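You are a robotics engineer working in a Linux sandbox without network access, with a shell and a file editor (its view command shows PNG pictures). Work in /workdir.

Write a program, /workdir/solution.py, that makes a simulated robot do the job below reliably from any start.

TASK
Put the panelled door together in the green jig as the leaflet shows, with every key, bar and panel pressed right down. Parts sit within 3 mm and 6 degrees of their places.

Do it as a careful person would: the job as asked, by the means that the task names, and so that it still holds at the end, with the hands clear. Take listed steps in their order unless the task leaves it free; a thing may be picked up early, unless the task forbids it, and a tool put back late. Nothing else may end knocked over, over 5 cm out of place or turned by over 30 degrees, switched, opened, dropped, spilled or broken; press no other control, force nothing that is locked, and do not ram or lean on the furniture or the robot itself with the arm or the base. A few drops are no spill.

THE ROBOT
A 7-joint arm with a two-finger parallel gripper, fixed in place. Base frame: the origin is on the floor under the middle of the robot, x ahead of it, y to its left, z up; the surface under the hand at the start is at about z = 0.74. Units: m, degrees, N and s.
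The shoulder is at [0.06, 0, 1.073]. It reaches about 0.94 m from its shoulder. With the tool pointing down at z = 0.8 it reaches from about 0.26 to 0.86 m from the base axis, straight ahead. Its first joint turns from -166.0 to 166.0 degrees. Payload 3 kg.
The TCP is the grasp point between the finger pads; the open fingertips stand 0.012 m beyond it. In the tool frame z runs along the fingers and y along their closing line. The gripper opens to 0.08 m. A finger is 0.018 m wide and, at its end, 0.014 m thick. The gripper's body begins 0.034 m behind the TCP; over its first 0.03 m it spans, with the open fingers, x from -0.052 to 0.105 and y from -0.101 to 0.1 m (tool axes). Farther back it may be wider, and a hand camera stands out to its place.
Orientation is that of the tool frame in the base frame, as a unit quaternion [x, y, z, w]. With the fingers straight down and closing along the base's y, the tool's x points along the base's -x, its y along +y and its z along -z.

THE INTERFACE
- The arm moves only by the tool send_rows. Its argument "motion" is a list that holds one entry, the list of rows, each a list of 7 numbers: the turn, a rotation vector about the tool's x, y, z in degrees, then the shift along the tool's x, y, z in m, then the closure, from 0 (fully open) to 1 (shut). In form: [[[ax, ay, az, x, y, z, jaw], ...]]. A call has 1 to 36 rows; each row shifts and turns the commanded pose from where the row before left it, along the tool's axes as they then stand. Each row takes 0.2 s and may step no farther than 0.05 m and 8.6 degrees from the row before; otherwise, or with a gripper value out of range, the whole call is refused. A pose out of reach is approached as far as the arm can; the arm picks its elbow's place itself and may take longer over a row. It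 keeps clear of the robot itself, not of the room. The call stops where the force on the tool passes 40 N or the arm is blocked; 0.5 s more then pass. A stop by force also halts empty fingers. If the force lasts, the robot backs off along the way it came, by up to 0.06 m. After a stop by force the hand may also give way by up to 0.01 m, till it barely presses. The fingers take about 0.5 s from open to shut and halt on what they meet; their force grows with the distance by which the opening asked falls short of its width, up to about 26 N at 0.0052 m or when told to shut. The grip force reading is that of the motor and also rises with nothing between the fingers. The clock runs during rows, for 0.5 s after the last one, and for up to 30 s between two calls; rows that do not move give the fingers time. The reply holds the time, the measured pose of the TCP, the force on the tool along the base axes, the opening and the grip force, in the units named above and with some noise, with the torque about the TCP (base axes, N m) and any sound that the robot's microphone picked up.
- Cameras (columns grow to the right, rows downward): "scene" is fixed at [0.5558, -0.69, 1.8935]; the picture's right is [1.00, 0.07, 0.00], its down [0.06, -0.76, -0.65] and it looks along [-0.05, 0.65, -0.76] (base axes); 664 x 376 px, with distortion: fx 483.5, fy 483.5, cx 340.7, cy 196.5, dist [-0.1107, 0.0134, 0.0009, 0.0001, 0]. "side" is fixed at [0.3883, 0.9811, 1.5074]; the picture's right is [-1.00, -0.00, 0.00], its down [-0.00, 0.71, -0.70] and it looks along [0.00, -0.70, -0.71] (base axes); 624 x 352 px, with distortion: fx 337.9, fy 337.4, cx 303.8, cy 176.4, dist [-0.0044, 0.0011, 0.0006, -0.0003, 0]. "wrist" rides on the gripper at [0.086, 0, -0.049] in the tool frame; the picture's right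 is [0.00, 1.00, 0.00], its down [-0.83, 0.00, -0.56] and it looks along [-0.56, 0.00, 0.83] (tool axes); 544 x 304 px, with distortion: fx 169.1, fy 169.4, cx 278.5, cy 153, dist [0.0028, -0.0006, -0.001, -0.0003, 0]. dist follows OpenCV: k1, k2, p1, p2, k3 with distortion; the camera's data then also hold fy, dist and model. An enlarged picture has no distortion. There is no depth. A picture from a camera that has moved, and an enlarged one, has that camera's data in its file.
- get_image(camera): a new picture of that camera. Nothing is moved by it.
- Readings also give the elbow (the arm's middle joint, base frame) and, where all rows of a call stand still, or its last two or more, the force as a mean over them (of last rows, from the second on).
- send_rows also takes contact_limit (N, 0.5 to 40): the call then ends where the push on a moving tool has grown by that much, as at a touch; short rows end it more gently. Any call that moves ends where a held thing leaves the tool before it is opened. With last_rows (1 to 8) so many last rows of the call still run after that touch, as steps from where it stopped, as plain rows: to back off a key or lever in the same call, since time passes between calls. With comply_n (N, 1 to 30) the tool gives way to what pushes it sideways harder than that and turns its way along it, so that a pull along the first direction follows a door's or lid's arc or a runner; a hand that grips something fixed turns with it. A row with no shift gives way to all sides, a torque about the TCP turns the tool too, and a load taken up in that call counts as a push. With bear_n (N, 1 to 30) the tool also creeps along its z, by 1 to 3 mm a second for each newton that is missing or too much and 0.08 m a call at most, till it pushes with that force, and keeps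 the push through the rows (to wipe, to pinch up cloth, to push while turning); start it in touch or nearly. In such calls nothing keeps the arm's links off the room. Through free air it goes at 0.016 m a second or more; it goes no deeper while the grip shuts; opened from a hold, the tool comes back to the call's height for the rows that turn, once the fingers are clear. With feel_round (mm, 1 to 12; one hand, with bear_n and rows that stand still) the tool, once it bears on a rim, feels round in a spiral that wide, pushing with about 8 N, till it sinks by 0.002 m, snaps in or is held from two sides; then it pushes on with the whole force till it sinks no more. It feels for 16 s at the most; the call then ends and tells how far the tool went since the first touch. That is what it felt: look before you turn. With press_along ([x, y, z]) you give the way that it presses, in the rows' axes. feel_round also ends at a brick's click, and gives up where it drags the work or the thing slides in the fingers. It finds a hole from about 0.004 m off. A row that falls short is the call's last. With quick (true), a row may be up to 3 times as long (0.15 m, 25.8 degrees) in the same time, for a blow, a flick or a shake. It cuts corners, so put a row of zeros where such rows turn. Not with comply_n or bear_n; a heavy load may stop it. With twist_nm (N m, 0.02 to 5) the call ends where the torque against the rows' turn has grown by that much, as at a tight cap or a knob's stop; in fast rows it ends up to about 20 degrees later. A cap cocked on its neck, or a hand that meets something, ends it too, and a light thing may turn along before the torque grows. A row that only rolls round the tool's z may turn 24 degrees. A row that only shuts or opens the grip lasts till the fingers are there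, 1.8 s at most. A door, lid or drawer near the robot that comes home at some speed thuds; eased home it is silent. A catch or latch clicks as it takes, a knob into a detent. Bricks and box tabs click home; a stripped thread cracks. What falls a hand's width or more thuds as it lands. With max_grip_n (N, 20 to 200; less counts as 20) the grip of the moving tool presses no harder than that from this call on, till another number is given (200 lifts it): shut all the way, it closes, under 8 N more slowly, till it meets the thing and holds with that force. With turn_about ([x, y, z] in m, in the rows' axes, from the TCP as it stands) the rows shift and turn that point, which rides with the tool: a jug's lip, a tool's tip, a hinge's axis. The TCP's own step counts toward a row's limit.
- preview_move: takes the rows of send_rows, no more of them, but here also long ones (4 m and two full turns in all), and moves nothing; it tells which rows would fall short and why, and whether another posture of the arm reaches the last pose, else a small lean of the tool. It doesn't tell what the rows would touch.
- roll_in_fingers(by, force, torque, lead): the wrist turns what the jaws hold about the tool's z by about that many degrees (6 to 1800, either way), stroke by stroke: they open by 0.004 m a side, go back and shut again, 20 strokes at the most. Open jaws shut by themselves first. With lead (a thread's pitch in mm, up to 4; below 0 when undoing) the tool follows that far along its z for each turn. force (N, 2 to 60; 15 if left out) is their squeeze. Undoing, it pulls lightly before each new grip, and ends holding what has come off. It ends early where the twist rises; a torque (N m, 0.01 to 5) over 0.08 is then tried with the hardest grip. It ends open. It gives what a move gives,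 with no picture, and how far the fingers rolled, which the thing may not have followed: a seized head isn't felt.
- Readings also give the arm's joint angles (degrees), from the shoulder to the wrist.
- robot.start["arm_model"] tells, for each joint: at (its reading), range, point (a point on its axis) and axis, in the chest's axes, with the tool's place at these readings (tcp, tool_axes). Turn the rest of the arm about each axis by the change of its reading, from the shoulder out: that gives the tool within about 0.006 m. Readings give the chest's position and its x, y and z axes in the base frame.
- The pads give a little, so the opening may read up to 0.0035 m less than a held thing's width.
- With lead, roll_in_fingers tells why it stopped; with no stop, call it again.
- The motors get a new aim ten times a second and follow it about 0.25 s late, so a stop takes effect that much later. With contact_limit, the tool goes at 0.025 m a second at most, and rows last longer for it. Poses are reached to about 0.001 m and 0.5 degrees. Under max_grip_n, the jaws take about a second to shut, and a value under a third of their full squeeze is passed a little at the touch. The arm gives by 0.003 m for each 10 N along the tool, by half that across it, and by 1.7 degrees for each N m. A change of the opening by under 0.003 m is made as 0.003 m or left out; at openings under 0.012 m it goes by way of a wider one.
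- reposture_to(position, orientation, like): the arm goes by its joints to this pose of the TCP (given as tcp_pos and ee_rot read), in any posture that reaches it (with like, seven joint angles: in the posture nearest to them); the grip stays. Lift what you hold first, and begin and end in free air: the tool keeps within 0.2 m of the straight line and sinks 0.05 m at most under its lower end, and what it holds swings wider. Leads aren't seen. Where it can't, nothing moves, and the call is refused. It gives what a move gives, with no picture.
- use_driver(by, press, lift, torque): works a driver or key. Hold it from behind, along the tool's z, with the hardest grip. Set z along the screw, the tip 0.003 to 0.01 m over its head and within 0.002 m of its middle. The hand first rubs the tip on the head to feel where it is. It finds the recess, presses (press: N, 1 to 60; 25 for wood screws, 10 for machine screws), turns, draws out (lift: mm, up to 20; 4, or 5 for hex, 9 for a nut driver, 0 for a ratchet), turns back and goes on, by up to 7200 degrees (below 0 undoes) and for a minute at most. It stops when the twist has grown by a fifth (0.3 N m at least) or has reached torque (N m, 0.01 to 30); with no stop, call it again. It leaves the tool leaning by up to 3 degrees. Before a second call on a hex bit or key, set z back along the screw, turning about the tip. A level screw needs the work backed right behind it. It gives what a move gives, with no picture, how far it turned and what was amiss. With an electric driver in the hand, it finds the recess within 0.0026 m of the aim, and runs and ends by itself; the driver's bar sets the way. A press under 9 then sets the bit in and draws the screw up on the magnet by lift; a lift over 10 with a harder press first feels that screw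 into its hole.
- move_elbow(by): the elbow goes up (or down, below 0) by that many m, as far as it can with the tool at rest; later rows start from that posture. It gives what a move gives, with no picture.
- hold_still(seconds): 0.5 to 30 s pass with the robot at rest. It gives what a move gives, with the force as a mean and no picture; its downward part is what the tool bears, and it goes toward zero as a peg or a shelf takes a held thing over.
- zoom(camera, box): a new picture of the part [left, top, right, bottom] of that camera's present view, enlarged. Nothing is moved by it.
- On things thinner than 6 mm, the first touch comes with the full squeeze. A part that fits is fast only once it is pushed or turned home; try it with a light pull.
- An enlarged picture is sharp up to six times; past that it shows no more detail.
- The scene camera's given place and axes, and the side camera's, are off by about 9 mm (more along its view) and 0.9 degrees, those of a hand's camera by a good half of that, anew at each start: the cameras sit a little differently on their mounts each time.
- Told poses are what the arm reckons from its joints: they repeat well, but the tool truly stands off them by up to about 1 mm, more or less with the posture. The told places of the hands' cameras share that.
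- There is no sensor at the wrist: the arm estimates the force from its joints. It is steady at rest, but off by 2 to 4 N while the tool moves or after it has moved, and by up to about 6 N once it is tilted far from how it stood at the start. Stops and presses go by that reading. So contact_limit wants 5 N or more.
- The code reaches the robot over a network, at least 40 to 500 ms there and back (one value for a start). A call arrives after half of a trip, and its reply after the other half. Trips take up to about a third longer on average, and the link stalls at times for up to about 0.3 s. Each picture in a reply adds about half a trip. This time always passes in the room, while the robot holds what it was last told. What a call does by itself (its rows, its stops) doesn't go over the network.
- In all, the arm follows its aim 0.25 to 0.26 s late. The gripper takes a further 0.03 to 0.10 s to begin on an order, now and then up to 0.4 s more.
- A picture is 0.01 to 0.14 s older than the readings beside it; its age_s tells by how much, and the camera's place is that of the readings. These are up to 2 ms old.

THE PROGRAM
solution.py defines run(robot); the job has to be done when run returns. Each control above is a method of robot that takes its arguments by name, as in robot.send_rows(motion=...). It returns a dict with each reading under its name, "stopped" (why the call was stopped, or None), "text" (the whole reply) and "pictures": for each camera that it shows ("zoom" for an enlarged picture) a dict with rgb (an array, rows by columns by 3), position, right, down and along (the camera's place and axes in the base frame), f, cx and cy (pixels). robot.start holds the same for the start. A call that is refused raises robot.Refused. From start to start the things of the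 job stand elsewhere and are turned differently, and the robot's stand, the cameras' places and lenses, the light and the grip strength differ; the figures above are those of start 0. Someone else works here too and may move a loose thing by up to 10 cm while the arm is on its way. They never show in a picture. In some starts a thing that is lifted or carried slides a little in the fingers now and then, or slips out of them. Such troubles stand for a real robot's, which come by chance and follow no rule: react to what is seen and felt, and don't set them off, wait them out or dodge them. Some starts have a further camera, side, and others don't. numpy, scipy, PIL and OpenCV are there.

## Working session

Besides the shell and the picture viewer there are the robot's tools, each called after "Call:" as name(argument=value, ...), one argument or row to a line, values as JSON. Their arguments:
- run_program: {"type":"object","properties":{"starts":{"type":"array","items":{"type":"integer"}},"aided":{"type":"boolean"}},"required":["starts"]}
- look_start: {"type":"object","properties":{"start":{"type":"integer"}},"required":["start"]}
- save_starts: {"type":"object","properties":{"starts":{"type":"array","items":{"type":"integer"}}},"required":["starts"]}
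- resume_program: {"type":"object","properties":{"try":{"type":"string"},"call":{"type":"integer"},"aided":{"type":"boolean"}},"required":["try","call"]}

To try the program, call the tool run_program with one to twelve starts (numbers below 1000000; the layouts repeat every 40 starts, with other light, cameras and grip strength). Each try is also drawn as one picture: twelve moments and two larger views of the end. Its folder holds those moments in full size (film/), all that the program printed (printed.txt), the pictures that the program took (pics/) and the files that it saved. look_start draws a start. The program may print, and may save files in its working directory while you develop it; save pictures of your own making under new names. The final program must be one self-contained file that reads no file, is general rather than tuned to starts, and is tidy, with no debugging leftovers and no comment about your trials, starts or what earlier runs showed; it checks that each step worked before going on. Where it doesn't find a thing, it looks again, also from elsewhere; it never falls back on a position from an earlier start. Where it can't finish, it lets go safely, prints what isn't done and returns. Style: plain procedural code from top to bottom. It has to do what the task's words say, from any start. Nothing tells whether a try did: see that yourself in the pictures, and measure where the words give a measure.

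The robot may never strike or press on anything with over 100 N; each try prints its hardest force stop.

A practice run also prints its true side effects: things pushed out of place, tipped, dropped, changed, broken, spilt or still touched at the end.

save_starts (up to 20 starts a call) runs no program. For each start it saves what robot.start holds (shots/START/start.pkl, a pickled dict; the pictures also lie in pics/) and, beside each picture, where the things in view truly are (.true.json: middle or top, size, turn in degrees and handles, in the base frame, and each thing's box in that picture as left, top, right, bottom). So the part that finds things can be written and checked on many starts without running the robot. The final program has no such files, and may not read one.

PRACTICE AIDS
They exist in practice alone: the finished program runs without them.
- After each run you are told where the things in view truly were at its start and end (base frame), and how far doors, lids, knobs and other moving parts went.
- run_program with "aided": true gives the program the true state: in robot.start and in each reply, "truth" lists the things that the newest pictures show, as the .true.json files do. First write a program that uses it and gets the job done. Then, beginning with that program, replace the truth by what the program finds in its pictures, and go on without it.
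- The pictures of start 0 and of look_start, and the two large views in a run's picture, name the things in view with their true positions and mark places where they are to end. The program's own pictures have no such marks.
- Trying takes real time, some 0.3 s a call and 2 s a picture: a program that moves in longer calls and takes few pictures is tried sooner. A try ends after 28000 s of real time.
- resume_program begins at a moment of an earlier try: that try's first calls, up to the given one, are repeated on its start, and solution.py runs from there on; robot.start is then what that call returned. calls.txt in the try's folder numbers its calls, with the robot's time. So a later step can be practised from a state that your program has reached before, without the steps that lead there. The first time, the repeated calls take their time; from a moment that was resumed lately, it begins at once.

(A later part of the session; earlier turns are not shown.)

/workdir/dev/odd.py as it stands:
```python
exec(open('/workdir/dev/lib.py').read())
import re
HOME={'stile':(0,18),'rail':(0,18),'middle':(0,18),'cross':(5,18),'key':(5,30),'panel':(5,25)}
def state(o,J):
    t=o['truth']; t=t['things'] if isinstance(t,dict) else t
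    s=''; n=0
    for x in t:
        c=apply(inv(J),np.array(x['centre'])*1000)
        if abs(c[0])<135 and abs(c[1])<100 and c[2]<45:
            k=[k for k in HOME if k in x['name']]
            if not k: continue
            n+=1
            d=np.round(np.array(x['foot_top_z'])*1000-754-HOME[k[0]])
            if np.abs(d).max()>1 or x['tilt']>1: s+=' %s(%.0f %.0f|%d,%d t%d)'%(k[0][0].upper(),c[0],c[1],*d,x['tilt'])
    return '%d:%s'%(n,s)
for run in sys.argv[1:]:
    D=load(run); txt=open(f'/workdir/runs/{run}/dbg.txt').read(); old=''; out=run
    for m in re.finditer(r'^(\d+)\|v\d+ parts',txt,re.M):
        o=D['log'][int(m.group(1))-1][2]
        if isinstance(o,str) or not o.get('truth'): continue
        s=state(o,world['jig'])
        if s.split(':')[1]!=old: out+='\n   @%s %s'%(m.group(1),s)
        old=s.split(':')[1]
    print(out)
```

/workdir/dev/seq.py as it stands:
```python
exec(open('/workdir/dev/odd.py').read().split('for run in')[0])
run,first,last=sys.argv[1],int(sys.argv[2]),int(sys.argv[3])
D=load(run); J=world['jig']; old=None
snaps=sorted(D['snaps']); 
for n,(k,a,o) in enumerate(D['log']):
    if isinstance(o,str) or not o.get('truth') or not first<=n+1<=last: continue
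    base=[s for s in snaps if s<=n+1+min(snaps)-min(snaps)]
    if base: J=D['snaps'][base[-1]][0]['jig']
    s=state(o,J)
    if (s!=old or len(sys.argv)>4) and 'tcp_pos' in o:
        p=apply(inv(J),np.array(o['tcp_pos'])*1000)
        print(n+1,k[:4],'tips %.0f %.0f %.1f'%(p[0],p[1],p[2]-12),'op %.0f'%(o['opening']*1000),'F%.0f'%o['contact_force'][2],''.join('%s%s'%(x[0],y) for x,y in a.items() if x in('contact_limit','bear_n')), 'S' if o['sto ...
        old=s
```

```bash
cd /workdir && export OMP_NUM_THREADS=1 && awk '/===== 8/{f=1} /===== 9/{f=0} f' runs/045_start80/dbg.txt | cut -c1-170 | head -150
```

```text
323|v68 ===== 8 middle bar
323|v68 -- call 323
325|v69 rated middle bar 0.89/0.78 0.27/0.66 0.23/0.72 0.24/0.38 0.22/0.34
325|v69 rated cross bar 0.93/1.16 0.90/1.12 0.42/0.70 0.51/0.39 0.53/0.33 0.46/0.34
325|v69 rated oak panel 0.89/0.64 0.75/0.54 0.88/0.29 0.64/0.30 0.61/0.25 0.61/0.23
325|v69 rated walnut panel 0.88/0.89 0.83/0.91 0.78/0.97 0.80/0.86
329|v71 examine middle bar [687.51 109.89 745.64] 1.58 0.65 moved 2.49
329|v71 off [312.26 170.6    8.86]
329|v71 plan fit [  0.   0.  19.   0. 180.   0.] (12, 10)
332|v72 last look [687.37 109.85 745.98] 1.28 0.65
333|v72 steer [ 0.08  0.16  0.   -0.03]
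334|v72 steer [ 0.18  0.36  0.   -0.03]
335|v72 feel 15 short -0.17 [2.2 0.5 0.3] None
336|v72 grip 11.60 [-0.38  0.29 -0.93  0.   -0.   -0.01] [ 1.4 -0.3  1.1]
336|v72 roomiest [-0.05 -0.04 -0.01]
339|v73 load [0.51 0.88 0.88] [ 0.03 -0.2  -2.51  0.26  0.12 -0.  ]
341|v74 load [0.85 0.85 0.85] [ 0.02 -0.01 -0.03  0.13  0.04  0.02]
341|v74 door [ 0.07 -0.25  0.14  0.   -0.01  0.03]
342|v74 BAR M (16, 17) send_rows
342|v74 steer [-0.02  0.19  0.   -0.21]
343|v74 BAR M (15, 17) send_rows
343|v74 steer [-0.22  0.29  0.    0.3 ]
344|v74 BAR M (14, 16) send_rows
344|v74 steer [-0.02  0.29  0.    0.3 ]
345|v74 BAR M (15, 17) send_rows
345|v74 steer [-0.12 -1.01  0.   -0.21]
346|v74 BAR M (13, 15) send_rows
346|v74 steer [ 0.98 -0.01  0.   -0.21]
347|v74 BAR M (10, 11) send_rows
347|v74 feel 5.73 short 1.46 [ 1.7 -1.4  3.9] None
347|v74 first 10.73
347|v74 left 10.73 [  0.18  -0.54 -10.73   0.1    0.03   0.1 ]
348|v75 load [0.85 0.85 0.85] [-0.    0.04 -0.02  0.07  0.04 -0.02]
348|v75 off [ 0.65  0.45 10.62]
349|v75 BAR M (10, 10) send_rows
350|v75 BAR R- (0, 28, 9) send_rows
350|v75 BAR R+ (15, 16, 1) send_rows
352|v75 STOP reposture_to the held thing left the tool; the commanded pose is now the measured one
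352|v75 BAR R- (0, 0, 0) reposture_to
352|v75 BAR R+ (9, 20, 3) reposture_to
352|v75 -- call 352
356|v77 examine middle bar [535.19 267.51 770.53] 7.23 0.54 moved 17.90
360|v79 examine middle bar [534.77 266.11 772.62] 6.83 0.79 moved 2.45
360|v79 off [ 7.16  5.57 26.3 ]
360|v79 plan fit [  0.   0.  19.   0. 180.   0.] (12, 10)
363|v80 last look [534.84 266.3  772.28] 6.32 0.75
364|v80 steer [-0.37 -0.04  0.   -0.29]
365|v80 steer [ 0.23 -0.04  0.    0.22]
366|v80 feel 15 short 0.04 [2.3 1.1 0.1] None
367|v80 grip 11.60 [ 0.32  0.07 -0.03 -0.15 -0.01 -0.23] [2.3 1.3 0.2]
367|v80 roomiest [-0.05 -0.04 -0.01]
369|v80 BAR R+ (0, 22, 6) reposture_to
370|v81 load [0.76 0.8  0.9 ] [-0.08 -0.23 -0.42 -0.03  0.71 -0.03]
372|v82 load [0.31 0.8  0.84] [ 0.07 -0.03 -0.47  0.18  5.12  0.02]
372|v82 door [ 0.82 -0.13  0.22  0.   -0.01  0.03]
373|v82 steer [1.1  0.13 0.   0.03]
375|v83 load [0.14 0.85 0.9 ] [-0.07  0.08  0.63 -0.08  6.64 -0.12]
375|v83 off [ 2.46  2.02 32.02]
381|v83 feel 22.91 short 22.21 [ 0.6 -1.   1. ] stopped in row 3: the force on the tool 
381|v83 touch 25.01
382|v83 bear 8 24.11 [ 0.3 -1.3  6.5] None
383|v83 rub 1.20 8 [ 0.3  0.3 -1.1] over 22.71 [ 0.1 -0.2  7.6] None
384|v83 rub 1.80 8 [ 0.3 -0.2 -0.1] over 22.61 [ 0.2 -1.1  7.6] None
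385|v83 BAR M (5, 29) send_rows
385|v83 rub 2.40 8 [-0.5  0.4 -1.2] over 21.41 [ 0.2 -0.5  8.3] None
386|v83 BAR M (4, 29) send_rows
386|v83 bear 15 22.21 [-1.3 -0.3 14.1] None
387|v83 rub 1.20 15 [ 1.1  1.2 -1. ] over 20.41 [-0.7 -0.1 15.4] None
388|v83 BAR M (2, 30) send_rows
388|v83 rub 1.80 15 [-0.8 -0.4 -0.2] over 20.21 [-1.5  0.2 14.6] None
389|v83 BAR M (0, 30) send_rows
389|v83 rub 2.40 15 [ 0.3 -0.1 -0.8] over 19.41 [-0.8  1.  15.1] None
390|v83 bear 22 19.71 [-2.4 -0.4 20.3] None
391|v83 BAR M (0, 29) send_rows
391|v83 rub 1.20 22 [ 0.7  0.1 -1.1] over 18.31 [-4.8 -2.2 23.4] None
392|v83 BAR R+ (-2, 23, 7) send_rows
392|v83 rub 1.80 22 [0.3 0.5 0.1] over 18.41 [-1.4  0.3 20.7] None
393|v83 rub 2.40 22 [-0.7 -0.1 -0.3] over 18.11 [-1.  -0.7 18.6] None
395|v83 BAR M (0, 30) send_rows
395|v83 press 19.31
395|v83 -- call 395
396|v83 BAR R+ (0, 22, 6) reposture_to
399|v85 examine middle bar [535.05 261.37 768.9 ] 7.56 0.75 moved 5.44
399|v85 off [ 4.37  5.55 29.91]
399|v85 plan fit [  0.   0.  19.   0. 180.   0.] (12, 10)
402|v86 last look [534.91 261.17 769.34] 7.96 0.72
403|v86 steer [0.07 0.09 0.   0.17]
404|v86 steer [ 0.07  0.09  0.   -0.23]
405|v86 feel 15 short -1.06 [ 1.6 -1.2 -0.8] None
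406|v86 grip 11.60 [-0.14  0.02  0.85 -0.3  -0.03  0.19] [ 1.4 -1.4 -0.6]
406|v86 roomiest [-0.05 -0.04 -0.01]
409|v87 load [0.78 0.82 0.9 ] [ 0.22 -0.23  0.2  -0.19  0.02 -0.01]
410|v87 BAR R- (13, 17, 5) send_rows
411|v88 load [0.51 0.85 0.88] [ 0.05 -0.05 -0.04 -0.01  2.71  0.22]
411|v88 door [-0.18 -0.6   0.18  0.01 -0.    0.03]
412|v88 BAR R- (8, 13, 4) send_rows
412|v88 BAR M (10, 24) send_rows
412|v88 steer [-0.08  0.11  0.   -0.08]
413|v88 BAR R- (5, 10, 3) send_rows
413|v88 BAR M (7, 24) send_rows
413|v88 steer [-0.08  0.11  0.   -0.08]
414|v88 BAR R- (-1, 9, 12) send_rows
414|v88 BAR M (2, 24) send_rows
414|v88 feel 6.96 short 4.42 [2.3 0.6 0.5] stopped in row 5: the force on the tool 
414|v88 first 13.46
415|v88 rub 1.20 8 [ 0.4  0.5 -0.2] over 1.26 [0.8 0.2 7.6] None
416|v88 BAR R- (0, 9, 14) send_rows
416|v88 BAR M (1, 24) send_rows
416|v88 rub 1.80 8 [ 0.1  0.  -0.2] over 1.06 [ 0.1 -0.5  6.4] None
417|v88 rub 2.40 8 [0.2 0.3 0. ] over 1.06 [ 0.1 -0.3  6.5] None
417|v88 left 13.06 [ -0.27  -1.47 -13.07   0.32  -0.05  -0.04]
418|v89 load [0.33 0.88 0.88] [-0.04 -0.07  0.02 -0.13  6.15  0.06]
418|v89 off [ 3.16  1.18 25.01]
419|v89 BAR R- (10, 24, 14) send_rows
422|v90 jig 0.84 [-0.07 -0.17  0.12]
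422|v90 parts [0.79 0.92 0.16 0.09 0.3  0.34 0.15 0.22] [2, 3]
422|v90 roomiest [0. 0. 0.]
424|v91 load [0.92 0.88 0.92] [-0.01  0.    0.03 -0.1  -0.03 -0.03]
425|v91 BAR R- (8, 21, 16) send_rows
426|v92 load [0.43 0.8  0.9 ] [-0.07  0.02  0.59 -0.18  3.28  0.09]
426|v92 door [-0.16 -0.54  0.12  0.01  0.   -0.  ]
427|v92 BAR R- (6, 19, 16) send_rows
427|v92 BAR M (9, 24) send_rows
427|v92 steer [0.26 0.31 0.   0.1 ]
428|v92 BAR R- (5, 16, 16) send_rows
428|v92 BAR R+ (-2, 24, 7) send_rows
428|v92 BAR M (7, 24) send_rows
428|v92 steer [-0.44  0.61  0.    0.1 ]
429|v92 BAR R- (0, 15, 15) send_rows
429|v92 BAR R+ (0, 22, 6) send_rows
429|v92 BAR M (4, 24) send_rows
429|v92 steer [ 0.36 -0.19  0.   -0.01]
430|v92 BAR M (5, 25) send_rows
430|v92 steer [-0.34 -0.19  0.   -0.01]
431|v92 BAR R- (0, 13, 15) send_rows
431|v92 BAR M (3, 24) send_rows
431|v92 steer [-0.04  0.11  0.   -0.01]
432|v92 BAR R- (0, 10, 15) send_rows
432|v92 BAR M (2, 24) send_rows
432|v92 feel 5.72 short 4.24 [ 2.3 -0.6  0. ] stopped in row 4: the force on the tool 
432|v92 first 13.52
433|v92 BAR M (1, 24) send_rows
433|v92 rub 1.20 8 [ 0.5  0.2 -0.1] over 1.42 [ 1.9 -0.9  6.1] None
434|v92 rub 1.80 8 [0.7 0.2 0.2] over 1.62 [1.  0.1 6.3] None
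435|v92 rub 2.40 8 [ 0.2 -0.1  0. ] over 1.62 [2.7 1.1 5.5] None
435|v92 left 13.62 [ -2.14  -1.26 -13.46   0.1   -0.07  -0.1 ]
436|v93 load [0.26 0.64 0.85] [-2.26  0.14  1.44 -0.05  5.69 -0.07]
436|v93 off [ 1.07  2.32 23.7 ]
442|v93 feel 22.61 short 15.41 [ 0.7 -1.2  1.1] stopped in row 6: the force on the tool 
442|v93 touch 18.51
```

```bash
cd /workdir && export OMP_NUM_THREADS=1 && sed -n '346,356p' runs/045_start80/calls.txt | cut -c1-400; python dev/seq.py 045_start80 346 353 all | cut -c1-260; cat dev/lib.py | head -60; ls dev; cat build.sh
```

```text
346 486.7 s send_rows
347 488.1 s send_rows
348 488.2 s zoom
349 489.8 s send_rows
350 490.9 s send_rows
351 491.8 s send_rows
352 493.1 s reposture_to
353 497.1 s reposture_to
354 497.2 s zoom
355 499.7 s reposture_to
356 499.9 s zoom
346 send tips 0 1 20.3 op 12 F0   8: M(-0 1|13,15 t1)
347 send tips -0 1 16.3 op 12 F4 c10  8: M(-1 0|10,11 t0)
349 send tips -0 1 14.2 op 19 F1   8: M(-1 0|10,10 t0)
350 send tips -0 0 29.6 op 19 F-3   8: R(-120 -1|0,28 t9) R(120 -0|15,16 t1) M(-1 0|25,26 t0) K(-123 85|2,5 t7) K(120 86|14,16 t6) K(-122 -84|22,26 t9)
351 send tips -0 1 38.2 op 19 F-4   7: R(-121 -0|0,42 t13) R(117 1|13,29 t17) M(-1 0|33,35 t1) K(-123 85|3,7 t10) K(116 85|19,26 t17)
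352 repo tips -0 1 39.9 op 18 F0  S 8: R(121 -4|9,20 t3) M(-1 0|12,26 t6) K(112 81|17,19 t5)
353 repo tips 4 -0 146.6 op 18 F-0   8: R(121 -4|9,20 t3) M(-1 0|12,26 t6) K(112 81|17,19 t5)
import glob,pickle,sys,time,json
for f in sorted(glob.glob('/workdir/src/*.py')): exec(compile(open(f).read(),f,'exec'))
sys.path.insert(0,'/workdir/dev'); from mont import mont
np.set_printoptions(suppress=True,linewidth=200,precision=2)
world['models']=kit_models()
def draw(v,bodies,sc=1.5,flip=True,text=None):
    im=cv2.resize(np.ascontiguousarray(v['image'].clip(0,255).astype(np.uint8)[...,::-1]),None,fx=sc,fy=sc,interpolation=cv2.INTER_CUBIC)
    B=[(world['models'][n] if isinstance(n,str) else n,T) for n,T in bodies]
    for k,(m,T) in enumerate(B):
        uv=edges_of(v,m,T,B[:k]+B[k+1:])[1]
        for u in ((uv+.5)*sc-.5): cv2.circle(im,(int(round(u[0]*16)),int(round(u[1]*16))),8,(255,0,255),-1,cv2.LINE_AA,4)
    im=np.ascontiguousarray(im[::-1,::-1]) if flip else im
    if text: cv2.putText(im,text,(4,14),0,0.45,(0,255,255),1)
    return im
def survey_views(s):
    st=pickle.load(open(f'/workdir/shots/{s}/start.pkl','rb')); note(st)
    arm['told mount']=arm['mount']=inv(arm['tool'])@told_pose(st['pictures']['wrist']); arm['offset']=np.zeros(3)
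    J,L=pickle.load(open(f'/workdir/runs/009_start{s}/log.pkl','rb')); V=[]
    for v in L:
        w=dict(image=v['rgb'].astype(np.float32),f=v['f'],centre=v['c'],told=v['told'],eye=v['told'],fingers=[],tag=v['tag'],reading=v['tool'],opening=v['opening'])
        if v['tag']!='scene': mount_view(w)
        V.append(w)
    return V
S12=[0,1,6,11,12,15,17,18,21,26,31,35]
def truth(s):
    out={}
    for c in ('scene','side','wrist'):
        for t in json.load(open(f'/workdir/shots/{s}/pics/000_{c}.true.json'))['things']: out[(t['name'],tuple(t['centre']))]=t
    return list(out.values())
NAME={'short mitred rail':'rail','long middle bar':'middle bar','butterfly key':'key','oak panel':'oak panel','long mitred stile':'stile','short cross bar':'cross bar','walnut panel':'walnut panel'}
def views32():
    P=pickle.load(open('/workdir/runs/008_start32/pics.pkl','rb')); X,B,E=pickle.load(open('/workdir/dev/ba3.pkl','rb'))[:3]
    V=[dict(image=p['rgb'].astype(np.float32),f=p['f'],centre=np.array([p['cx'],p['cy']])-.5,eye=told_pose(p)@twist(e)@X['X'],fingers=[],tag=p['tag']) for p,e in zip(P,E)]
    N={'cross':'cross bar','middle':'middle bar','panel':'oak panel'}
    return V,[(N.get(n,n),T) for n,T in B]
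def dbg(*a): pass
dbg_view=dbg_draw=dbg_snap=dbg
class LazyViews(list):
    def __getitem__(s,n):
        v=list.__getitem__(s,n)
        if 'fingers' not in v:
            v['image']=v['image'].astype(np.float32) if 'image' in v else cv2.imread(s.pics[n])[...,::-1].astype(np.float32)
            if 'reading' in v: mount_view(v)
            else: v['fingers']=[]
        return v
def load(run):
    f=sorted(glob.glob(f'/workdir/runs/{run}/dbg.pkl') or glob.glob(f'/workdir/runs/{run}*/dbg.pkl'))[0]
    D=pickle.load(open(f,'rb')); world.update(absent=[],wary=0); world.update(D['world']); world['placed']=world['placed'] if isinstance(world['placed'],dict) else dict(enumerate(world['placed'])); arm.update(D['arm']); arm['model']['shoulder']=(arm['model']['chest']+arm['model']['point'][0])[:2]
    D['views']=LazyViews(D['views']); D['views'].pics=sorted(glob.glob(f[:-7]+'pics/*_zoom.png'),key=lambda p:int(p.split('/')[-1].split('_')[0]))
    return D
allz.py
ba.py
ba1.pkl
ba2.pkl
ba2.py
ba3.pkl
ba3.py
bars.py
base.py
brief.sh
cal.pkl
cases_bar.py
digest.py
ed.py
green.pkl
green.py
green2.py
hard.py
jerr.py
last.py
lib.py
lineup.py
meas.py
mont.py
odd.py
rival.py
seq.py
show.py
show2.py
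stat_in.py
stat_load.py
t_bar.py
t_cal.py
t_det.py
t_exam.py
t_keys.py
t_mis.py
t_reach.py
t_reach2.py
t_rise.py
t_sprung.py
t_surv.py
tail_dbg.py
tail_e0.py
tail_e1.py
tail_e2.py
tail_e3.py
tail_e4.py
tail_e5.py
tail_e6.py
tail_e7.py
tail_e8.py
tail_e9.py
tail_exp1.py
tail_exp2.py
tail_exp3.py
tail_exp4.py
tail_f0.py
tail_f1.py
tail_survey.py
tr.sh
tr2.py
#!/bin/bash
cd /workdir
if [ "$1" = final ]; then cat src/*.py | grep -v '#dev$' > solution.py; else cat src/*.py $1 dev/tail_dbg.py > solution.py; fi
python -c "import ast;ast.parse(open('solution.py').read())"; wc -l solution.py
```

```bash
cd /workdir && export OMP_NUM_THREADS=1 && awk '/===== 9/{f=1} f' runs/045_start92/dbg.txt | grep -v "steer\|rated" | cut -c1-150 | head -120
```

```text
382|v80 ===== 9 cross bar
382|v80 -- call 382
386|v82 examine cross bar [625.65  25.13 748.24] 3.70 0.89 moved 1.26
386|v82 off [188.72 267.31  11.71]
386|v82 plan fit [-19.    0.   14.5   0.  180.    0. ] (12, 10)
389|v83 last look [625.58  25.23 748.5 ] 3.70 0.85
392|v83 feel 15 short 0.21 [-2.4  1.   0. ] None
393|v83 grip 11.20 [-0.04  0.09 -0.31 -0.15  0.06 -0.08] [-2.3  1.   0.1]
393|v83 roomiest [ 0.02 -0.04  0.01]
396|v84 load [0.91 0.9  0.92] [-0.21 -0.19 -0.07  0.04  0.03  0.52]
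398|v85 load [0.89 0.89 0.57] [-0.03  0.07 -0.   -0.01  0.03 -0.07]
398|v85 door [-0.01 -0.13  0.14 -0.   -0.01 -0.  ]
401|v85 BAR XA (12, 12) send_rows
401|v85 feel 6.89 short 3.09 [-2.8 -3.1  7.6] None
401|v85 first 12.19
402|v85 BAR XA (10, 12) send_rows
402|v85 rub 1.20 8 [0.68 0.24 2.19] over -0.71 [-1.4 -2.   8.2] None
402|v85 left 11.29 [ -0.35  -0.3  -11.29   0.11  -0.39  -0.  ]
403|v86 load [0.96 0.96 0.96] [ 0.07  0.25 -0.02 -0.01 -0.06 -0.35]
403|v86 off [ 0.62  1.07 11.94]
409|v86 BAR XA (11, 11) send_rows
409|v86 feel 22.40 short 8.40 [-1.1 -1.6 -1.1] stopped in row 10: the force on the tool
409|v86 touch 11.60
410|v86 BAR XA (10, 11) send_rows
410|v86 bear 8 10.90 [-0.8 -0.8  5.9] None
411|v86 BAR XA (9, 10) send_rows
411|v86 rub 1.20 8 [ 0.9  0.7 -2.3] over 8.10 [-1.5  0.3  9. ] None
412|v86 BAR XA (7, 8) send_rows
412|v86 rub 1.80 8 [ 0.1 -0.3 -1.9] over 6.20 [ 0.6 -1.   5.9] None
413|v86 BAR XA (5, 6) send_rows
413|v86 rub 2.40 8 [ 0.4 -0.5 -2. ] over 4.20 [ 1.2 -2.5  9.8] None
414|v86 BAR XA (4, 6) send_rows
414|v86 bear 15 5.00 [-0.7 -4.2 14.8] None
415|v86 BAR S- (0, 3, 4) send_rows
415|v86 BAR XA (0, 0) send_rows
415|v86 rub 1.20 15 [ 0.4  0.8 -5.3] over -1.10 [ 0.8 -0.3 13.7] None
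416|v86 bear 22 0.10 [-2.3 -2.3 24.2] None
418|v86 BAR S- (0, 0, 0) send_rows
418|v86 BAR XA (0, 10) send_rows
418|v86 press 0.10
421|v86 BAR XA (0, 7) send_rows
421|v86 feel 22.19 short 0.79 [ 0.4 -1.   0.1] None
422|v86 BAR S- (0, 3, 4) send_rows
422|v86 BAR XA (0, 0) send_rows
422|v86 feel 9 short 5.89 [ 0.4  0.4 -0.1] stopped in row 11: the force on the tool
422|v86 touch 0.19
423|v86 bear 8 0.09 [-2.1 -1.4  8.4] None
424|v86 bear 15 -0.01 [-4.2 -2.9 15.5] None
425|v86 bear 22 -0.01 [-6.1 -4.6 22.4] None
426|v86 bear 29 -0.01 [-8.  -6.2 29. ] None
428|v86 BAR S- (0, 0, 0) send_rows
428|v86 BAR XA (0, 10) send_rows
428|v86 press -0.01
431|v86 BAR S- (0, 1, 2) send_rows
431|v86 BAR XA (0, 5) send_rows
431|v86 feel 22.31 short -0.59 [-0.4  0.9  0.2] None
432|v86 BAR XA (0, 3) send_rows
432|v86 feel 9 short 7.41 [-0.4  0.1  0.6] stopped in row 5: the force on the tool 
432|v86 touch 1.61
433|v86 bear 8 1.51 [-1.7 -0.6  8. ] None
434|v86 BAR XA (1, 2) send_rows
434|v86 rub 1.20 8 [ 1.2  0.5 -0.1] over 1.21 [-0.2 -2.9  9.8] None
435|v86 rub 1.80 8 [ 0.6 -1.2 -0.1] over 1.11 [ 0.  -2.7  8.4] None
436|v86 BAR S- (0, 0, 0) send_rows
436|v86 BAR XA (0, 0) send_rows
436|v86 rub 2.40 8 [-0.1  0.  -1.6] over -0.49 [ 1.4 -1.5  6.9] None
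437|v86 bear 15 -0.19 [ 1.2 -5.4 14.5] None
438|v86 bear 22 -0.19 [-0.9 -7.1 22.6] None
439|v86 bear 29 -0.19 [-4.7 -5.3 28.1] None
441|v86 press -0.19
443|v87 jig 0.91 [-0.07  0.44 -0.02]
443|v87 parts [0.83 0.85 0.86 0.82 0.6  0.65 0.54 0.45 0.69 0.88] []
443|v87 ===== 10 cross bar
443|v87 -- call 443
447|v89 examine cross bar [653.86  -3.34 747.73] 3.71 0.93 moved 0.86
447|v89 off [164.18 243.74  11.97]
447|v89 plan fit [-19.    0.   14.5   0.  180.    0. ] (12, 10)
450|v90 last look [653.8   -3.29 747.89] 3.75 0.58
453|v90 feel 15 short 0.22 [-0.6  0.4 -1.3] None
454|v90 grip 11.30 [ 0.43 -0.34 -0.32 -0.26  0.02 -0.07] [-0.6  0.5 -1.1]
454|v90 roomiest [-0.04 -0.03  0.01]
456|v90 STOP reposture_to the held thing left the tool; the commanded pose is now the measured one
456|v90 LOST cross bar [111.8    4.03  38.48]
456|v90 -- call 456
460|v92 examine cross bar [541.11 202.92 773.96] 0.43 0.36 moved 14.36
464|v94 examine cross bar [539.15 202.04 774.42] 12.20 0.49 moved 2.92
470|v97 examine cross bar [591.88 123.19 739.92] 6.03 0.67 moved 8.75
474|v99 examine cross bar [591.23 123.64 739.93] 1.44 0.74 moved 0.25
474|v99 off [103.82 119.16  20.71]
474|v99 plan fit [-19.    0.   14.5   0.  180.    0. ] (12, 10)
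477|v100 last look [591.12 123.6  739.99] 1.07 0.72
480|v100 feel 15 short 0.05 [-0.2 -2.5  0. ] None
481|v100 grip 12.10 [-0.37 -0.14 -0.05  0.11  0.25  0.28] [-0.8 -2.2 -0.4]
481|v100 roomiest [-0.04 -0.03  0.01]
484|v101 load [0.77 0.79 0.63] [ 0.04 -0.18  0.03  0.04 -0.09  0.21]
486|v102 load [0.9  0.91 0.49] [ 0.03 -0.07  0.01  0.03 -0.    0.02]
486|v102 door [-0.11 -0.33  0.19  0.01 -0.01  0.01]
489|v102 BAR XB (15, 16) send_rows
492|v102 BAR XB (12, 12) send_rows
492|v102 feel 6.09 short 2.98 [-0.4 -0.4 -1.2] stopped in row 5: the force on the tool 
492|v102 first 11.89
492|v102 left 11.89 [  0.63  -0.21 -11.89   0.     0.19  -0.07]
493|v103 load [0.75 0.7  0.79] [ 0.   -0.   -0.    0.02  0.22  0.04]
493|v103 off [ 0.24  0.59 12.56]
499|v103 BAR XB (12, 11) send_rows
499|v103 feel 22.56 short 8.26 [-1.3 -1.   0.7] stopped in row 10: the force on the tool
499|v103 touch 11.26
500|v103 bear 8 11.16 [-2.9 -1.8  8.7] None
501|v103 BAR XB (11, 11) send_rows
501|v103 rub 1.20 8 [ 1.8  0.3 -0.6] over 9.46 [ 1.8 -1.4  6.7] None
502|v103 BAR XB (10, 10) send_rows
502|v103 rub 1.80 8 [ 0.3  0.2 -1.1] over 8.36 [-0.3 -0.2  7.4] None
503|v103 BAR XB (8, 9) send_rows
503|v103 rub 2.40 8 [-0.1  0.  -1. ] over 7.36 [ 2.3 -0.4  6.3] None
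504|v103 BAR XB (7, 7) send_rows
504|v103 bear 15 6.96 [ 0.1  0.4 11.7] None
505|v103 BAR XB (6, 6) send_rows
505|v103 rub 1.20 15 [ 0.5  0.8 -3.2] over 4.16 [ 0.2 -1.6 14.2] None
506|v103 rub 1.80 15 [ 0.5 -0.5  0. ] over 4.16 [ 2.1 -0.6 13.6] None
507|v103 BAR XB (6, 5) send_rows
```

```bash
cd /workdir && export OMP_NUM_THREADS=1 && awk '/===== 10/{f=1} f' runs/045_start94/dbg.txt | grep -v "steer\|rated" | cut -c1-150 | head -60
```

```text
443|v80 ===== 10 cross bar
443|v80 -- call 441
447|v82 examine cross bar [ 409.33 -450.41  746.38] 3.61 0.66 moved 1.93
447|v82 off [ 56.64 275.91  14.36]
447|v82 plan fit [-19.    0.   14.5   0.  180.    0. ] (12, 10)
450|v83 last look [ 409.89 -450.31  746.64] 3.42 0.50
453|v83 feel 15 short -0.23 [1.2 0.2 0.7] None
454|v83 grip 11.60 [ 0.09 -0.19 -0.07  0.12 -0.23 -0.12] [1.4 0.2 0.1]
454|v83 roomiest [-0.01 -0.01 -0.01]
455|v83 STOP send_rows stopped in row 4: the held thing left the tool; the commanded pose is now the measured one
455|v83 LOST cross bar [310.02 -55.61  37.72]
455|v83 -- call 453
459|v85 examine cross bar [ 399.71 -452.62  746.76] 3.49 0.70 moved 10.69
463|v87 examine cross bar [ 399.95 -451.75  748.26] 3.53 0.95 moved 1.75
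463|v87 off [ 66.75 281.92  12.25]
463|v87 plan fit [-19.    0.   14.5   0.  180.    0. ] (12, 10)
466|v88 last look [ 400.02 -451.73  748.43] 3.35 0.86
469|v88 feel 15 short -0.11 [-1.7  0.2  0.5] None
470|v88 grip 11.60 [-0.48 -0.29 -0.29 -0.23 -0.1   0.06] [-2.2  0.9 -0.2]
470|v88 roomiest [-0.01 -0.01 -0.01]
472|v88 STOP reposture_to the held thing left the tool; the commanded pose is now the measured one
472|v88 BAR XB (7, 11) reposture_to
472|v88 LOST cross bar [35.65 -0.04 37.03]
472|v88 -- call 470
476|v90 examine cross bar [ 465.96 -180.59  761.26] 26.26 0.34 moved 3.03
480|v92 examine cross bar [ 465.85 -179.43  758.43] 20.24 0.57 moved 2.61
480|v92 off [0.45 4.   5.28]
483|v92 feel 22.92 short 7.82 [-0.3  0.7  1.6] stopped in row 10: the force on the tool
483|v92 touch 10.72
484|v92 BAR XB (6, 11) send_rows
484|v92 bear 8 10.52 [-1.9  1.7  8.8] None
485|v92 rub 1.20 8 [ 2.  -1.1 -0.3] over 9.22 [ 0.  -0.7  8.3] None
486|v92 rub 1.80 8 [-0.5  0.1  0.1] over 9.32 [-1.2 -2.1  6.9] None
487|v92 rub 2.40 8 [ 0.  -0.3 -0.1] over 9.22 [ 0.3 -2.   7.6] None
488|v92 bear 15 10.32 [-0.5 -2.1 14.9] None
489|v92 rub 1.20 15 [0.7 0.1 0. ] over 9.22 [ 1.4 -1.8 12.6] None
490|v92 rub 1.80 15 [ 0.9 -1.2 -0.1] over 9.12 [ 1.7 -2.5 13. ] None
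491|v92 rub 2.40 15 [0.1 0.1 0. ] over 9.12 [ 2.6 -2.5 14.2] None
492|v92 bear 22 10.22 [ 0.9 -0.8 21.9] None
493|v92 rub 1.20 22 [0.4 0.6 0.2] over 9.32 [ 0.4 -1.4 20.2] None
494|v92 rub 1.80 22 [ 0.3  0.6 -0.3] over 9.02 [ 2.7  0.  21.2] None
495|v92 rub 2.40 22 [ 0.1 -0.7  0.2] over 9.22 [ 4.1 -1.7 20.2] None
497|v92 press 10.42
497|v92 plan None None None
497|v92 -- call 495
504|v95 examine cross bar [ 637.18 -321.18  730.38] 7.06 0.00 moved 21.56
510|v98 examine cross bar [ 585.2  -515.    738.79] 24.61 0.21 moved 10.93
516|v101 examine cross bar [ 508.46 -352.61  749.37] 30.96 0.14 moved 6.12
523|v104 examine cross bar [ 632.52 -312.88  730.33] 2.36 0.00 moved 18.32
523|v104 -- call 521
529|v107 examine cross bar [ 349.13 -581.38  759.09] 5.22 0.38 moved 13.31
533|v109 examine cross bar [ 351.19 -583.41  752.85] 1.09 0.40 moved 7.01
539|v112 examine cross bar [ 363.46 -593.23  732.97] 0.45 0.00 moved 24.19
547|v115 examine cross bar [ 692.65 -397.7   742.54] 8.07 0.36 moved 8.76
554|v117 examine cross bar [ 693.87 -396.24  737.7 ] 18.38 0.00 moved 5.24
561|v120 examine cross bar [ 523.67 -588.29  733.57] 0.37 0.00 moved 16.45
561|v120 -- call 559
567|v123 examine cross bar [ 346.68 -529.8   742.48] 0.26 0.22 moved 19.35
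573|v126 examine cross bar [ 337.03 -355.52  740.79] 5.01 0.55 moved 8.71
577|v128 examine cross bar [ 332.08 -344.16  731.96] 3.44 0.00 moved 14.98
```

```bash
cd /workdir && for r in 029 039 045; do echo "== $r"; for d in runs/${r}_start*; do echo -n "$(basename $d): "; grep -h "LOST" $d/dbg.txt | sed -E 's/^([0-9]+)\|v[0-9]+ LOST ([a-z ]+) \[ *([-0-9.]+) +([-0-9.]+) +([-0-9.]+).*/\2@\1(z\5)/' | tr '\n' ';'; echo; done; done; ls runs | sed 's/_start.*//' | uniq -c | tr '\n' ' '
```

```text
== 029
029_start1: 
029_start10: 
029_start2: 
029_start21: cross bar@417(z40.52);
029_start23: key@358(z38.67);walnut panel@627(z38.11);
029_start25: 
029_start33: 
029_start39: oak panel@425(z41.2);
029_start5: stile@59(z41.27);
029_start7: 
== 039
039_start41: 
039_start42: 
039_start45: 
039_start47: 
039_start50: 
039_start53: 
039_start58: 
039_start65: 
039_start68: key@201(z44.5);key@233(z44.69);
039_start73: 
== 045
045_start80: 
045_start83: stile@67(z38.33);
045_start84: 
045_start86: 
045_start88: walnut panel@640(z41.45);
045_start89: 
045_start91: stile@66(z45.87);cross bar@474(z38.8);
045_start92: stile@40(z38.65);cross bar@456(z38.48);
045_start94: cross bar@455(z37.72);cross bar@472(z37.03);
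045_start96: 
045_start97: cross bar@394(z37.81);cross bar@484(z37.98);
045_start99: 
      1 002       1 004       1 005       1 006       1 007       1 008      12 009       1 010       1 011       1 012       1 013       1 014       1 015       6 016      12 017      12 018      12 019       1 020       1 021       1 022       1 023       1 024       1 025       1 026       1 027       1 028      10 029       1 030       1 031       1 032       1 033       1 034       1 035       1 036       1 037       1 038      10 039       6 040      12 041       2 042       1 043       1 044      12 045 
```

```bash
cd /workdir && export OMP_NUM_THREADS=1 && cat src/45_travel.py src/65_plan.py
```

```text
# ---------------------------------------------------------------- moving about

def swept_points(tool, opening=None, load=None):
    """Points on the hand, its fingers and what it holds."""
    bodies = [(world['models']['hand'], tool)] + fingers_at(tool, arm['opening'] if opening is None else opening)
    if load:
        bodies.append((world['models'][load[0]], tool @ load[1]))
    return np.vstack([apply(T, np.vstack([model['points'][::3]] + model['corners'])) for model, T in bodies])


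def off_leaflet(points, margin):
    x, y, z = apply(inv(world['leaflet']), points).T
    return not ((np.abs(x) < 211 + margin) & (y < 300 + margin) & (z < margin)).any()


def raised(T, extra=0.0):
    """The pose lifted till the hand and its load are over everything on the table."""
    lowest = swept_points(T, load=arm['load'])[:, 2].min()
    return pose((0, 0, max(0.0, CLEAR_HEIGHT + extra - lowest))) @ T


def free_way(postures):
    """Whether the arm can go by its joints from each posture to the next, clear of the parts and the leaflet."""
    for a, b in zip(postures, postures[1:]):
        for share in np.linspace(0, 1, 3 + int(np.abs(b - a).max() / 5))[1:]:
            points = swept_points(forward(a + share * (b - a))[0], load=arm['load'])
            if points[:, 2].min() < CLEAR_HEIGHT - 6 or not off_leaflet(points, 6):
                return False
    return True


def ways_to(end):
    """The stops (pose and posture) of some ways to a pose: direct, in an arch, and round the leaflet."""
    last, front = (end, posture(end)), end.copy()
    yield [last]
    arch = (arm['joints'] + last[1]) / 2 - (0, 10, 0, 0, 0, 0, 0)
    yield [(forward(arch)[0], arch), last]
    front[:2, 3] = apply(world['jig'], (0, -50, 0))[:2]
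    if posture(front) is not None:
        yield [(front, posture(front)), last]


def travel(T):
    """Takes the tool up, across and down to a pose; tells whether it got there."""
    for extra in (0, 12, 30, 70):
        start, end = raised(arm['aim'], extra), raised(T, extra)
        if posture(end) is None:
            continue
        if start[2, 3] > arm['aim'][2, 3] + 1 and not move(start, 12) and arm['stopped']:
            return False
        for stops in ways_to(end):
            if free_way([arm['joints']] + [joints for _, joints in stops]):
                return all(swing(*stop) for stop in stops) and (end[2, 3] < T[2, 3] + 0.5 or move(T, 10))
    return False


def viewpoint(target, away, heading, slant):
    """The tool pose at which the camera has the target in the clear part of its picture, slant off the vertical."""
    tool = hand((0, 0, 0), heading)
    sight = apply(arm['mount'], unit(np.array([0, -0.2, 1])) * away) - arm['mount'][:3, 3]
    tool = hand((0, 0, 0), heading, np.degrees(np.arctan2(-sight[0], sight[2])) - slant)
    return pose(target - apply(tool, arm['mount'][:3, 3] + sight)) @ tool


def view_of(target, points, stands, most=4.0):
    """A view from the first of the stands (distance, heading, slant) that the arm can take, or None."""
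    for stand in stands:
        T = viewpoint(np.array(target), *stand)
        joints = posture(T)
        if joints is not None and abs(joints[2]) < 1 and np.allclose(raised(T), T) and travel(T):
            return take('wrist', points, most)
    return None


# ---------------------------------------------------------------- choosing grips

def lowered(T, by):
    return pose((0, 0, -by)) @ T


def corners_of(name, T):
    return apply(T, np.vstack(world['models'][name]['corners']))


def levelled(name, T):
    """A part's pose turned, about its centre, the least way that lays it flat on one of its faces."""
    k = np.abs(T[2, :3]).argmax()
    axis = np.cross(np.eye(3)[k] * np.sign(T[2, k]), T[2, :3])
    return about_centre(name, T, unit(axis) * np.degrees(np.arcsin(np.linalg.norm(axis))))


def upright(T):
    return lean_of(T) < 40


def approach(tool):
    """The steepest way up on which the open fingers slide along what is between them."""
    return unit(np.array([0, 0, 1]) - tool[:3, 1] * tool[2, 1])


def across(T):
    """The two headings of the hand at which the fingers close along a part's length, the handier one first."""
    return sorted(yaw_of(T) + np.array([90, -90]), key=lambda h: -np.cos(np.radians(h - bearing_of(T[:3, 3]) - 30)))


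def room_round(tool, opening, parts):
    """How near the hand and its fingers come to any of the parts."""
    hand_bodies = [(world['models']['hand'], tool)] + fingers_at(tool, opening)
    points = [apply(T, np.vstack([model['points'], model['core']])) for model, T in bodies_of(parts)]
    points = np.vstack(points + [np.zeros((1, 3))])
    points = points[np.linalg.norm(points - tool[:3, 3], axis=1) < 200]
    return min(distance(model, apply(inv(T), points)).min(initial=99) for model, T in hand_bodies)


def can_stand(tool, opening, parts):
    """Whether the arm reaches a pose, with the hand clear of the table, the leaflet and the parts."""
    return (corners_of('hand', tool)[:, 2].min() > MAT_HEIGHT + 2 and off_leaflet(swept_points(tool, opening), 8)
            and posture(tool) is not None and room_round(tool, opening, parts) > 0.3)


def plan_fitting(name, T, seat, others):
    """A grip (the tool in the part's frame) that serves both where the part lies and in its seat.

    Gives the grip, the width between the fingers, the play beside them and the seat, or None."""
    kit = KIT[name]
    for play in (10, 5) if upright(T) else ():
        plans = []
        for (x, y, heading), flip in itertools.product(kit['grips'], (0, 180)):
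            grip = hand((x, y, kit['tips'] + 12), heading + flip)
            if can_stand(T @ grip, kit['width'] + play + world['wary'], others):
                for yaw in range(0, 360, kit['symmetry']):
                    put = world['jig'] @ seat @ pose((0, 0, max(kit['short'], 0)), yaw) @ grip
                    if can_stand(put, kit['width'] + 4, placed_parts()):
                        rolls = posture(T @ grip)[6] + 30, posture(put)[6] + 30
                        cost = np.abs(rolls).max() + 0.3 * np.ptp(rolls) + 9 * abs(x) + x
                        plans.append((cost, grip, kit['width'], play, seat @ pose(yaw=yaw)))
        if plans:
            return min(plans, key=lambda plan: plan[0])[1:]
    return None


def lifting_grips(name, T, tilts):
    """Grips, with their widths, by which a part can be lifted however it lies; tilted ones lean on the side away from the camera."""
    model, kit = world['models'][name], KIT[name]
    size = model['high'] - model['low']
    widths = {0: kit['width'], 1: kit['width']} if 'panel' in name else {k: size[k] for k in range(3) if size[k] < 45}
    for tilt, (k, width), sign in itertools.product(tilts, widths.items(), (1, -1)):
        if abs(T[2, k]) < 0.6:
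            frame = pose(centre_of(name, T))
            frame[:3, 1] = sign * T[:3, k]
            frame[:3, 2] = approach(frame)
            frame[:3, 0] = np.cross(frame[:3, 1], frame[:3, 2])
            x, _, z = apply(inv(frame), corners_of(name, T)).T
            tips = max(z.min() + 2.5, z.max() - size[2] + kit['tips'])
            lift = 12 * np.cos(np.radians(tilt)) + 9.5 * np.sin(np.radians(abs(tilt)))
            shift = min(0.7 * x.max(), 9) * (tilt > 30)
            yield inv(T) @ frame @ hand((shift, 0, tips + lift), 0, tilt), width


def tipping_grips(name, T, others):
    """Grips from which a turn of the hand raises a fallen part's top end."""
    for grip, width in lifting_grips(name, T, (46, 42)):
        if (T[2, 2] < -0.7 or grip[2, 2] < -0.4) and can_stand(T @ grip, width + 8 + world['wary'], others):
            yield grip, width


def resting_places(name, T, others):
    """Poses of the same lean as T on spots where other parts lay before, and that are free now."""
    spots = sorted(world['spots'], key=lambda spot: abs(np.linalg.norm(spot[:2] - arm['model']['shoulder']) - 540)
                   + 0.2 * np.linalg.norm(spot - T[:3, 3]))
    reach = world['models'][name]['high'][0] + 30
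    for spot in spots:
        if all(distance(model, apply(inv(S), spot + (0, 0, 8))) > reach for model, S in bodies_of(others)):
            for yaw in (0, 45, -45, 90, -90, 135, -135, 180):
                S = pose(yaw=yaw) @ T
                yield pose(spot - (*centre_of(name, S)[:2], corners_of(name, S)[:, 2].min())) @ S


def handy(name, T, seat, others):
    """Whether a part that lies so can be fitted, or else stood up."""
    return bool(plan_fitting(name, T, seat, others)) if upright(T) else any(tipping_grips(name, T, others))


def plan_shifting(name, T, seat, others):
    """A move that stands up a fallen part, or lays a part where it is handier.

    Gives the grip, the width between the fingers, the play beside them and the part's next pose, or None."""
    flat = levelled(name, T)
    for grip, width in tipping_grips(name, T, others) if not upright(T) else ():
        for angle in (84, 78, 72):
            for S in resting_places(name, flat @ grip @ turn((0, -angle, 0)) @ inv(grip), others):
                if can_stand(S @ grip, width + 14, others):
                    return grip, width, 8, S
    places = (S for S in itertools.islice(resting_places(name, flat, others), 64) if handy(name, S, seat, others))
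    places = list(itertools.islice(places, 16))
    # A panel that is too far off to be gripped square is gripped askew, and turns between the fingers.
    for skew, play in [(0, 8), (0, 4)] + [(skew, 22) for skew in (10, -10, 20, -20, 30, -30) if 'panel' in name]:
        for grip, width in lifting_grips(name, T, (0, 15, -15, 25, 35, 41, 46)):
            askew = pose(yaw=skew) @ grip
            for S in places if can_stand(T @ askew, width + play + world['wary'], others) else ():
                if can_stand(S @ grip, width + 14, others):
                    return askew, width, play, S
    return None


def plan_sliding(name, T, seat, others):
    """A short way along the table that takes a hemmed-in part to where it can be gripped, or None."""
    points = apply(T, world['models'][name]['points'])

    def gap(way):
        return min(distance(model, apply(inv(S), points + way)).min() for model, S in bodies_of(others))

    for length in (14, 28, 45, 70):
        ways = [apply(pose(yaw=yaw_of(T) + angle), (length, 0, 0)) for angle in range(0, 360, 30)]
        for way in sorted(ways, key=gap, reverse=True):
            if (min(gap(share * way) for share in np.linspace(0.1, 1, 6)) > min(gap(0) - 0.5, 3)
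                    and handy(name, pose(way - 6 * unit(way)) @ T, seat, others)):
                return way
    return None
```

```bash
cd /workdir && export OMP_NUM_THREADS=1 && awk -F'|' '$1>=507' runs/045_start92/dbg.txt | grep -v "steer\|rated" | cut -c1-130 | head -110
```

```text
507|v103 BAR XB (6, 5) send_rows
507|v103 rub 2.40 15 [ 0.3  0.3 -0.2] over 3.96 [ 2.3 -0.9 14.5] None
508|v103 bear 22 5.16 [ 0.2 -1.7 22. ] None
509|v103 rub 1.20 22 [-0.3  0.9  0.1] over 4.06 [ 0.4 -1.5 20.8] None
510|v103 rub 1.80 22 [ 0.6 -0.2  0. ] over 4.06 [ 1.8  2.  21.1] None
511|v103 rub 2.40 22 [ 1.3 -0.5 -0.1] over 3.96 [ 3.4 -1.  22.8] None
513|v103 press 5.16
513|v103 -- call 513
517|v105 examine cross bar [489.22 240.03 765.32] 2.62 0.58 moved 8.22
521|v107 examine cross bar [488.81 240.2  766.46] 5.33 0.62 moved 1.13
521|v107 off [1.54 0.5  7.88]
524|v107 feel 22.56 short 2.36 [ 0.3 -0.4  0. ] stopped in row 12: the force on the tool
524|v107 touch 5.36
525|v107 bear 8 5.36 [-0.1 -1.5  8.5] None
526|v107 rub 1.20 8 [ 1.6  0.6 -0.2] over 3.96 [-0.3 -0.3  7.8] None
527|v107 rub 1.80 8 [ 0. -1.  0.] over 3.96 [ 0.6 -1.7  6.3] None
528|v107 rub 2.40 8 [0.4 0.  0. ] over 3.96 [-0.4 -0.3  8.5] None
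529|v107 bear 15 5.06 [-1.2 -1.2 14.9] None
530|v107 rub 1.20 15 [0.7 1.  0. ] over 3.96 [ 0.9  0.  13. ] None
531|v107 rub 1.80 15 [ 0.3 -0.2  0. ] over 3.96 [ 0.2 -1.4 14. ] None
532|v107 BAR XB (6, 6) send_rows
532|v107 rub 2.40 15 [0.  0.3 0. ] over 3.96 [ 2.9 -1.2 16.3] None
533|v107 bear 22 5.16 [-0.7 -2.3 21.8] None
534|v107 rub 1.20 22 [-0.3  0.8 -0.1] over 3.86 [-0.8  0.3 22.7] None
535|v107 BAR XB (5, 6) send_rows
535|v107 rub 1.80 22 [ 1.2 -0.4  0.2] over 4.06 [ 0.1 -2.3 19.1] None
536|v107 rub 2.40 22 [ 0.1 -0.2  0. ] over 4.06 [-0.6 -2.1 20.9] None
537|v107 BAR XB (6, 6) send_rows
538|v107 press 5.26
538|v107 plan fit [-19.    0.   14.5   0.  180.    0. ] (12, 10)
541|v108 last look [488.54 238.97 765.98] 5.01 0.67
544|v108 feel 15 short 0.05 [ 0.1 -0.2 -0.1] None
545|v108 grip 12.10 [-0.16  0.06 -0.25 -0.04  0.11 -0.03] [ 0.5 -1.1 -0.4]
545|v108 roomiest [-0.04 -0.03  0.01]
548|v109 load [0.49 0.59 0.69] [ 0.18 -0.35  0.07  0.01 -0.23  0.06]
549|v109 BAR S- (10, 20, 2) send_rows
549|v109 BAR XA (10, 16) send_rows
549|v109 BAR S+ (7, 15, 2) send_rows
550|v110 load [0.71 0.56 0.71] [-0.1   0.   -0.05  0.    0.41 -0.2 ]
550|v110 door [-0.26  0.54  0.15 -0.    0.    0.  ]
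551|v110 BAR XA (10, 15) send_rows
552|v111 load [0.67 0.39 0.7 ] [-0.06  0.09 -0.05  0.    0.16 -0.25]
552|v111 off [ 0.95  0.7  21.23]
555|v112 jig 0.54 [-0.23 -0.19 -0.06]
555|v112 parts [0.15 0.25 0.25 0.2  0.39 0.37 0.35 0.14 0.07 0.07] [0, 1, 2, 3, 8, 9]
555|v112 roomiest [-0. -0. -0.]
557|v113 load [0.64 0.52 0.65] [ 0.03 -0.01  0.04  0.01  0.22  0.13]
558|v113 BAR XA (10, 16) send_rows
559|v114 load [0.71 0.64 0.66] [ 0.02 -0.   -0.01 -0.    0.23 -0.09]
559|v114 door [-0.15 -0.    0.03  0.   -0.    0.01]
560|v114 BAR XA (10, 15) send_rows
561|v115 load [0.74 0.4  0.72] [-0.03 -0.02 -0.03  0.01  0.19 -0.11]
561|v115 off [ 0.66  0.59 21.34]
564|v116 jig 0.54 [0.4  0.09 0.03]
564|v116 parts [0.15 0.24 0.23 0.2  0.46 0.38 0.33 0.18 0.05 0.08] [0, 1, 2, 3, 8, 9]
564|v116 roomiest [-0. -0. -0.]
566|v117 load [0.63 0.55 0.69] [0.06 0.02 0.04 0.01 0.18 0.15]
567|v117 BAR XA (11, 16) send_rows
568|v118 load [0.73 0.31 0.7 ] [-0.03  0.01  0.01  0.    0.45  0.07]
568|v118 door [ 0.05  0.25  0.16  0.01 -0.   -0.  ]
569|v118 BAR XA (10, 15) send_rows
570|v119 load [0.78 0.52 0.59] [ 0.02  0.01 -0.01  0.    0.11 -0.06]
570|v119 off [ 0.71  0.42 21.48]
573|v120 jig 0.53 [-0.25 -0.06 -0.  ]
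573|v120 parts [0.12 0.23 0.22 0.21 0.42 0.38 0.28 0.13 0.07 0.06] [0, 1, 2, 3, 8, 9]
575|v121 load [0.57 0.56 0.66] [0.01 0.16 0.03 0.   0.1  0.08]
576|v121 feel 38.32 short 6.28 [-1.4  0.3 -3.3] stopped in row 8: the force on the tool 
578|v121 -- call 578
583|v123 examine cross bar [247.08 514.8  758.76] 1.16 0.62 moved 10.94
587|v125 examine cross bar [247.06 515.11 757.88] 0.81 0.61 moved 0.96
587|v125 off [243.31 275.62   2.31]
587|v125 plan fit [-19.    0.   14.5   0.  180.    0. ] (12, 10)
590|v126 last look [247.08 514.98 758.16] 0.88 0.43
593|v126 feel 15 short -0.20 [-1.1 -0.4  1.3] None
594|v126 grip 12.00 [-0.48 -0.49  0.2   0.17  0.18 -0.05] [-1.  -0.7  1.5]
594|v126 roomiest [-0. -0. -0.]
597|v127 load [0.63 0.45 0.68] [ 0.2  -0.37  0.01  0.01 -0.2  -0.17]
598|v127 BAR S- (14, 16, 1) send_rows
598|v127 BAR XA (11, 16) send_rows
598|v127 BAR S+ (10, 13, 1) send_rows
599|v127 BAR XA (12, 16) zoom
599|v128 load [0.65 0.58 0.71] [ 0.11 -0.03  0.   -0.   -0.06 -0.08]
599|v128 door [-0.05 -0.02  0.22  0.    0.   -0.01]
600|v128 BAR XA (11, 16) send_rows
601|v128 BAR S- (11, 14, 1) send_rows
601|v128 BAR XA (9, 14) send_rows
601|v128 BAR S+ (7, 11, 1) send_rows
602|v128 BAR S- (5, 7, 1) send_rows
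602|v128 BAR XA (2, 7) send_rows
602|v128 BAR S+ (1, 4, 1) send_rows
602|v128 BAR XB (11, 10) send_rows
602|v128 feel 6.94 short 0.69 [-1.3 -1.5 -2.7] None
602|v128 first 9.74
602|v128 left 9.74 [-0.09 -0.29 -9.74 -0.12  0.08 -0.19]
603|v128 BAR XB (10, 10) zoom
603|v129 load [0.68 0.69 0.72] [-0.01  0.   -0.06  0.   -0.04  0.01]
603|v129 off [0.41 0.16 9.24]
604|v129 BAR S- (0, 0, 0) send_rows
604|v129 BAR XA (0, 2) send_rows
604|v129 BAR S+ (0, 0, 0) send_rows
604|v129 BAR XB (5, 7) send_rows
609|v129 BAR XB (5, 6) send_rows
609|v129 feel 22.76 short 3.36 [-1.6 -1.1 -0.8] stopped in row 12: the force on the tool
609|v129 touch 6.16
610|v129 BAR XB (6, 5) send_rows
610|v129 bear 8 5.26 [-2.8  0.3 10.5] None
611|v129 BAR XB (6, 6) send_rows
611|v129 rub 1.20 8 [ 0.9 -0.2 -1. ] over 3.96 [-0.2  0.2  6.8] None
612|v129 rub 1.80 8 [ 0.6 -0.3  0. ] over 3.96 [-2.  -0.9  8.7] None
613|v129 rub 2.40 8 [0.4 0.  0. ] over 3.96 [ 1.8 -0.1  6.7] None
```

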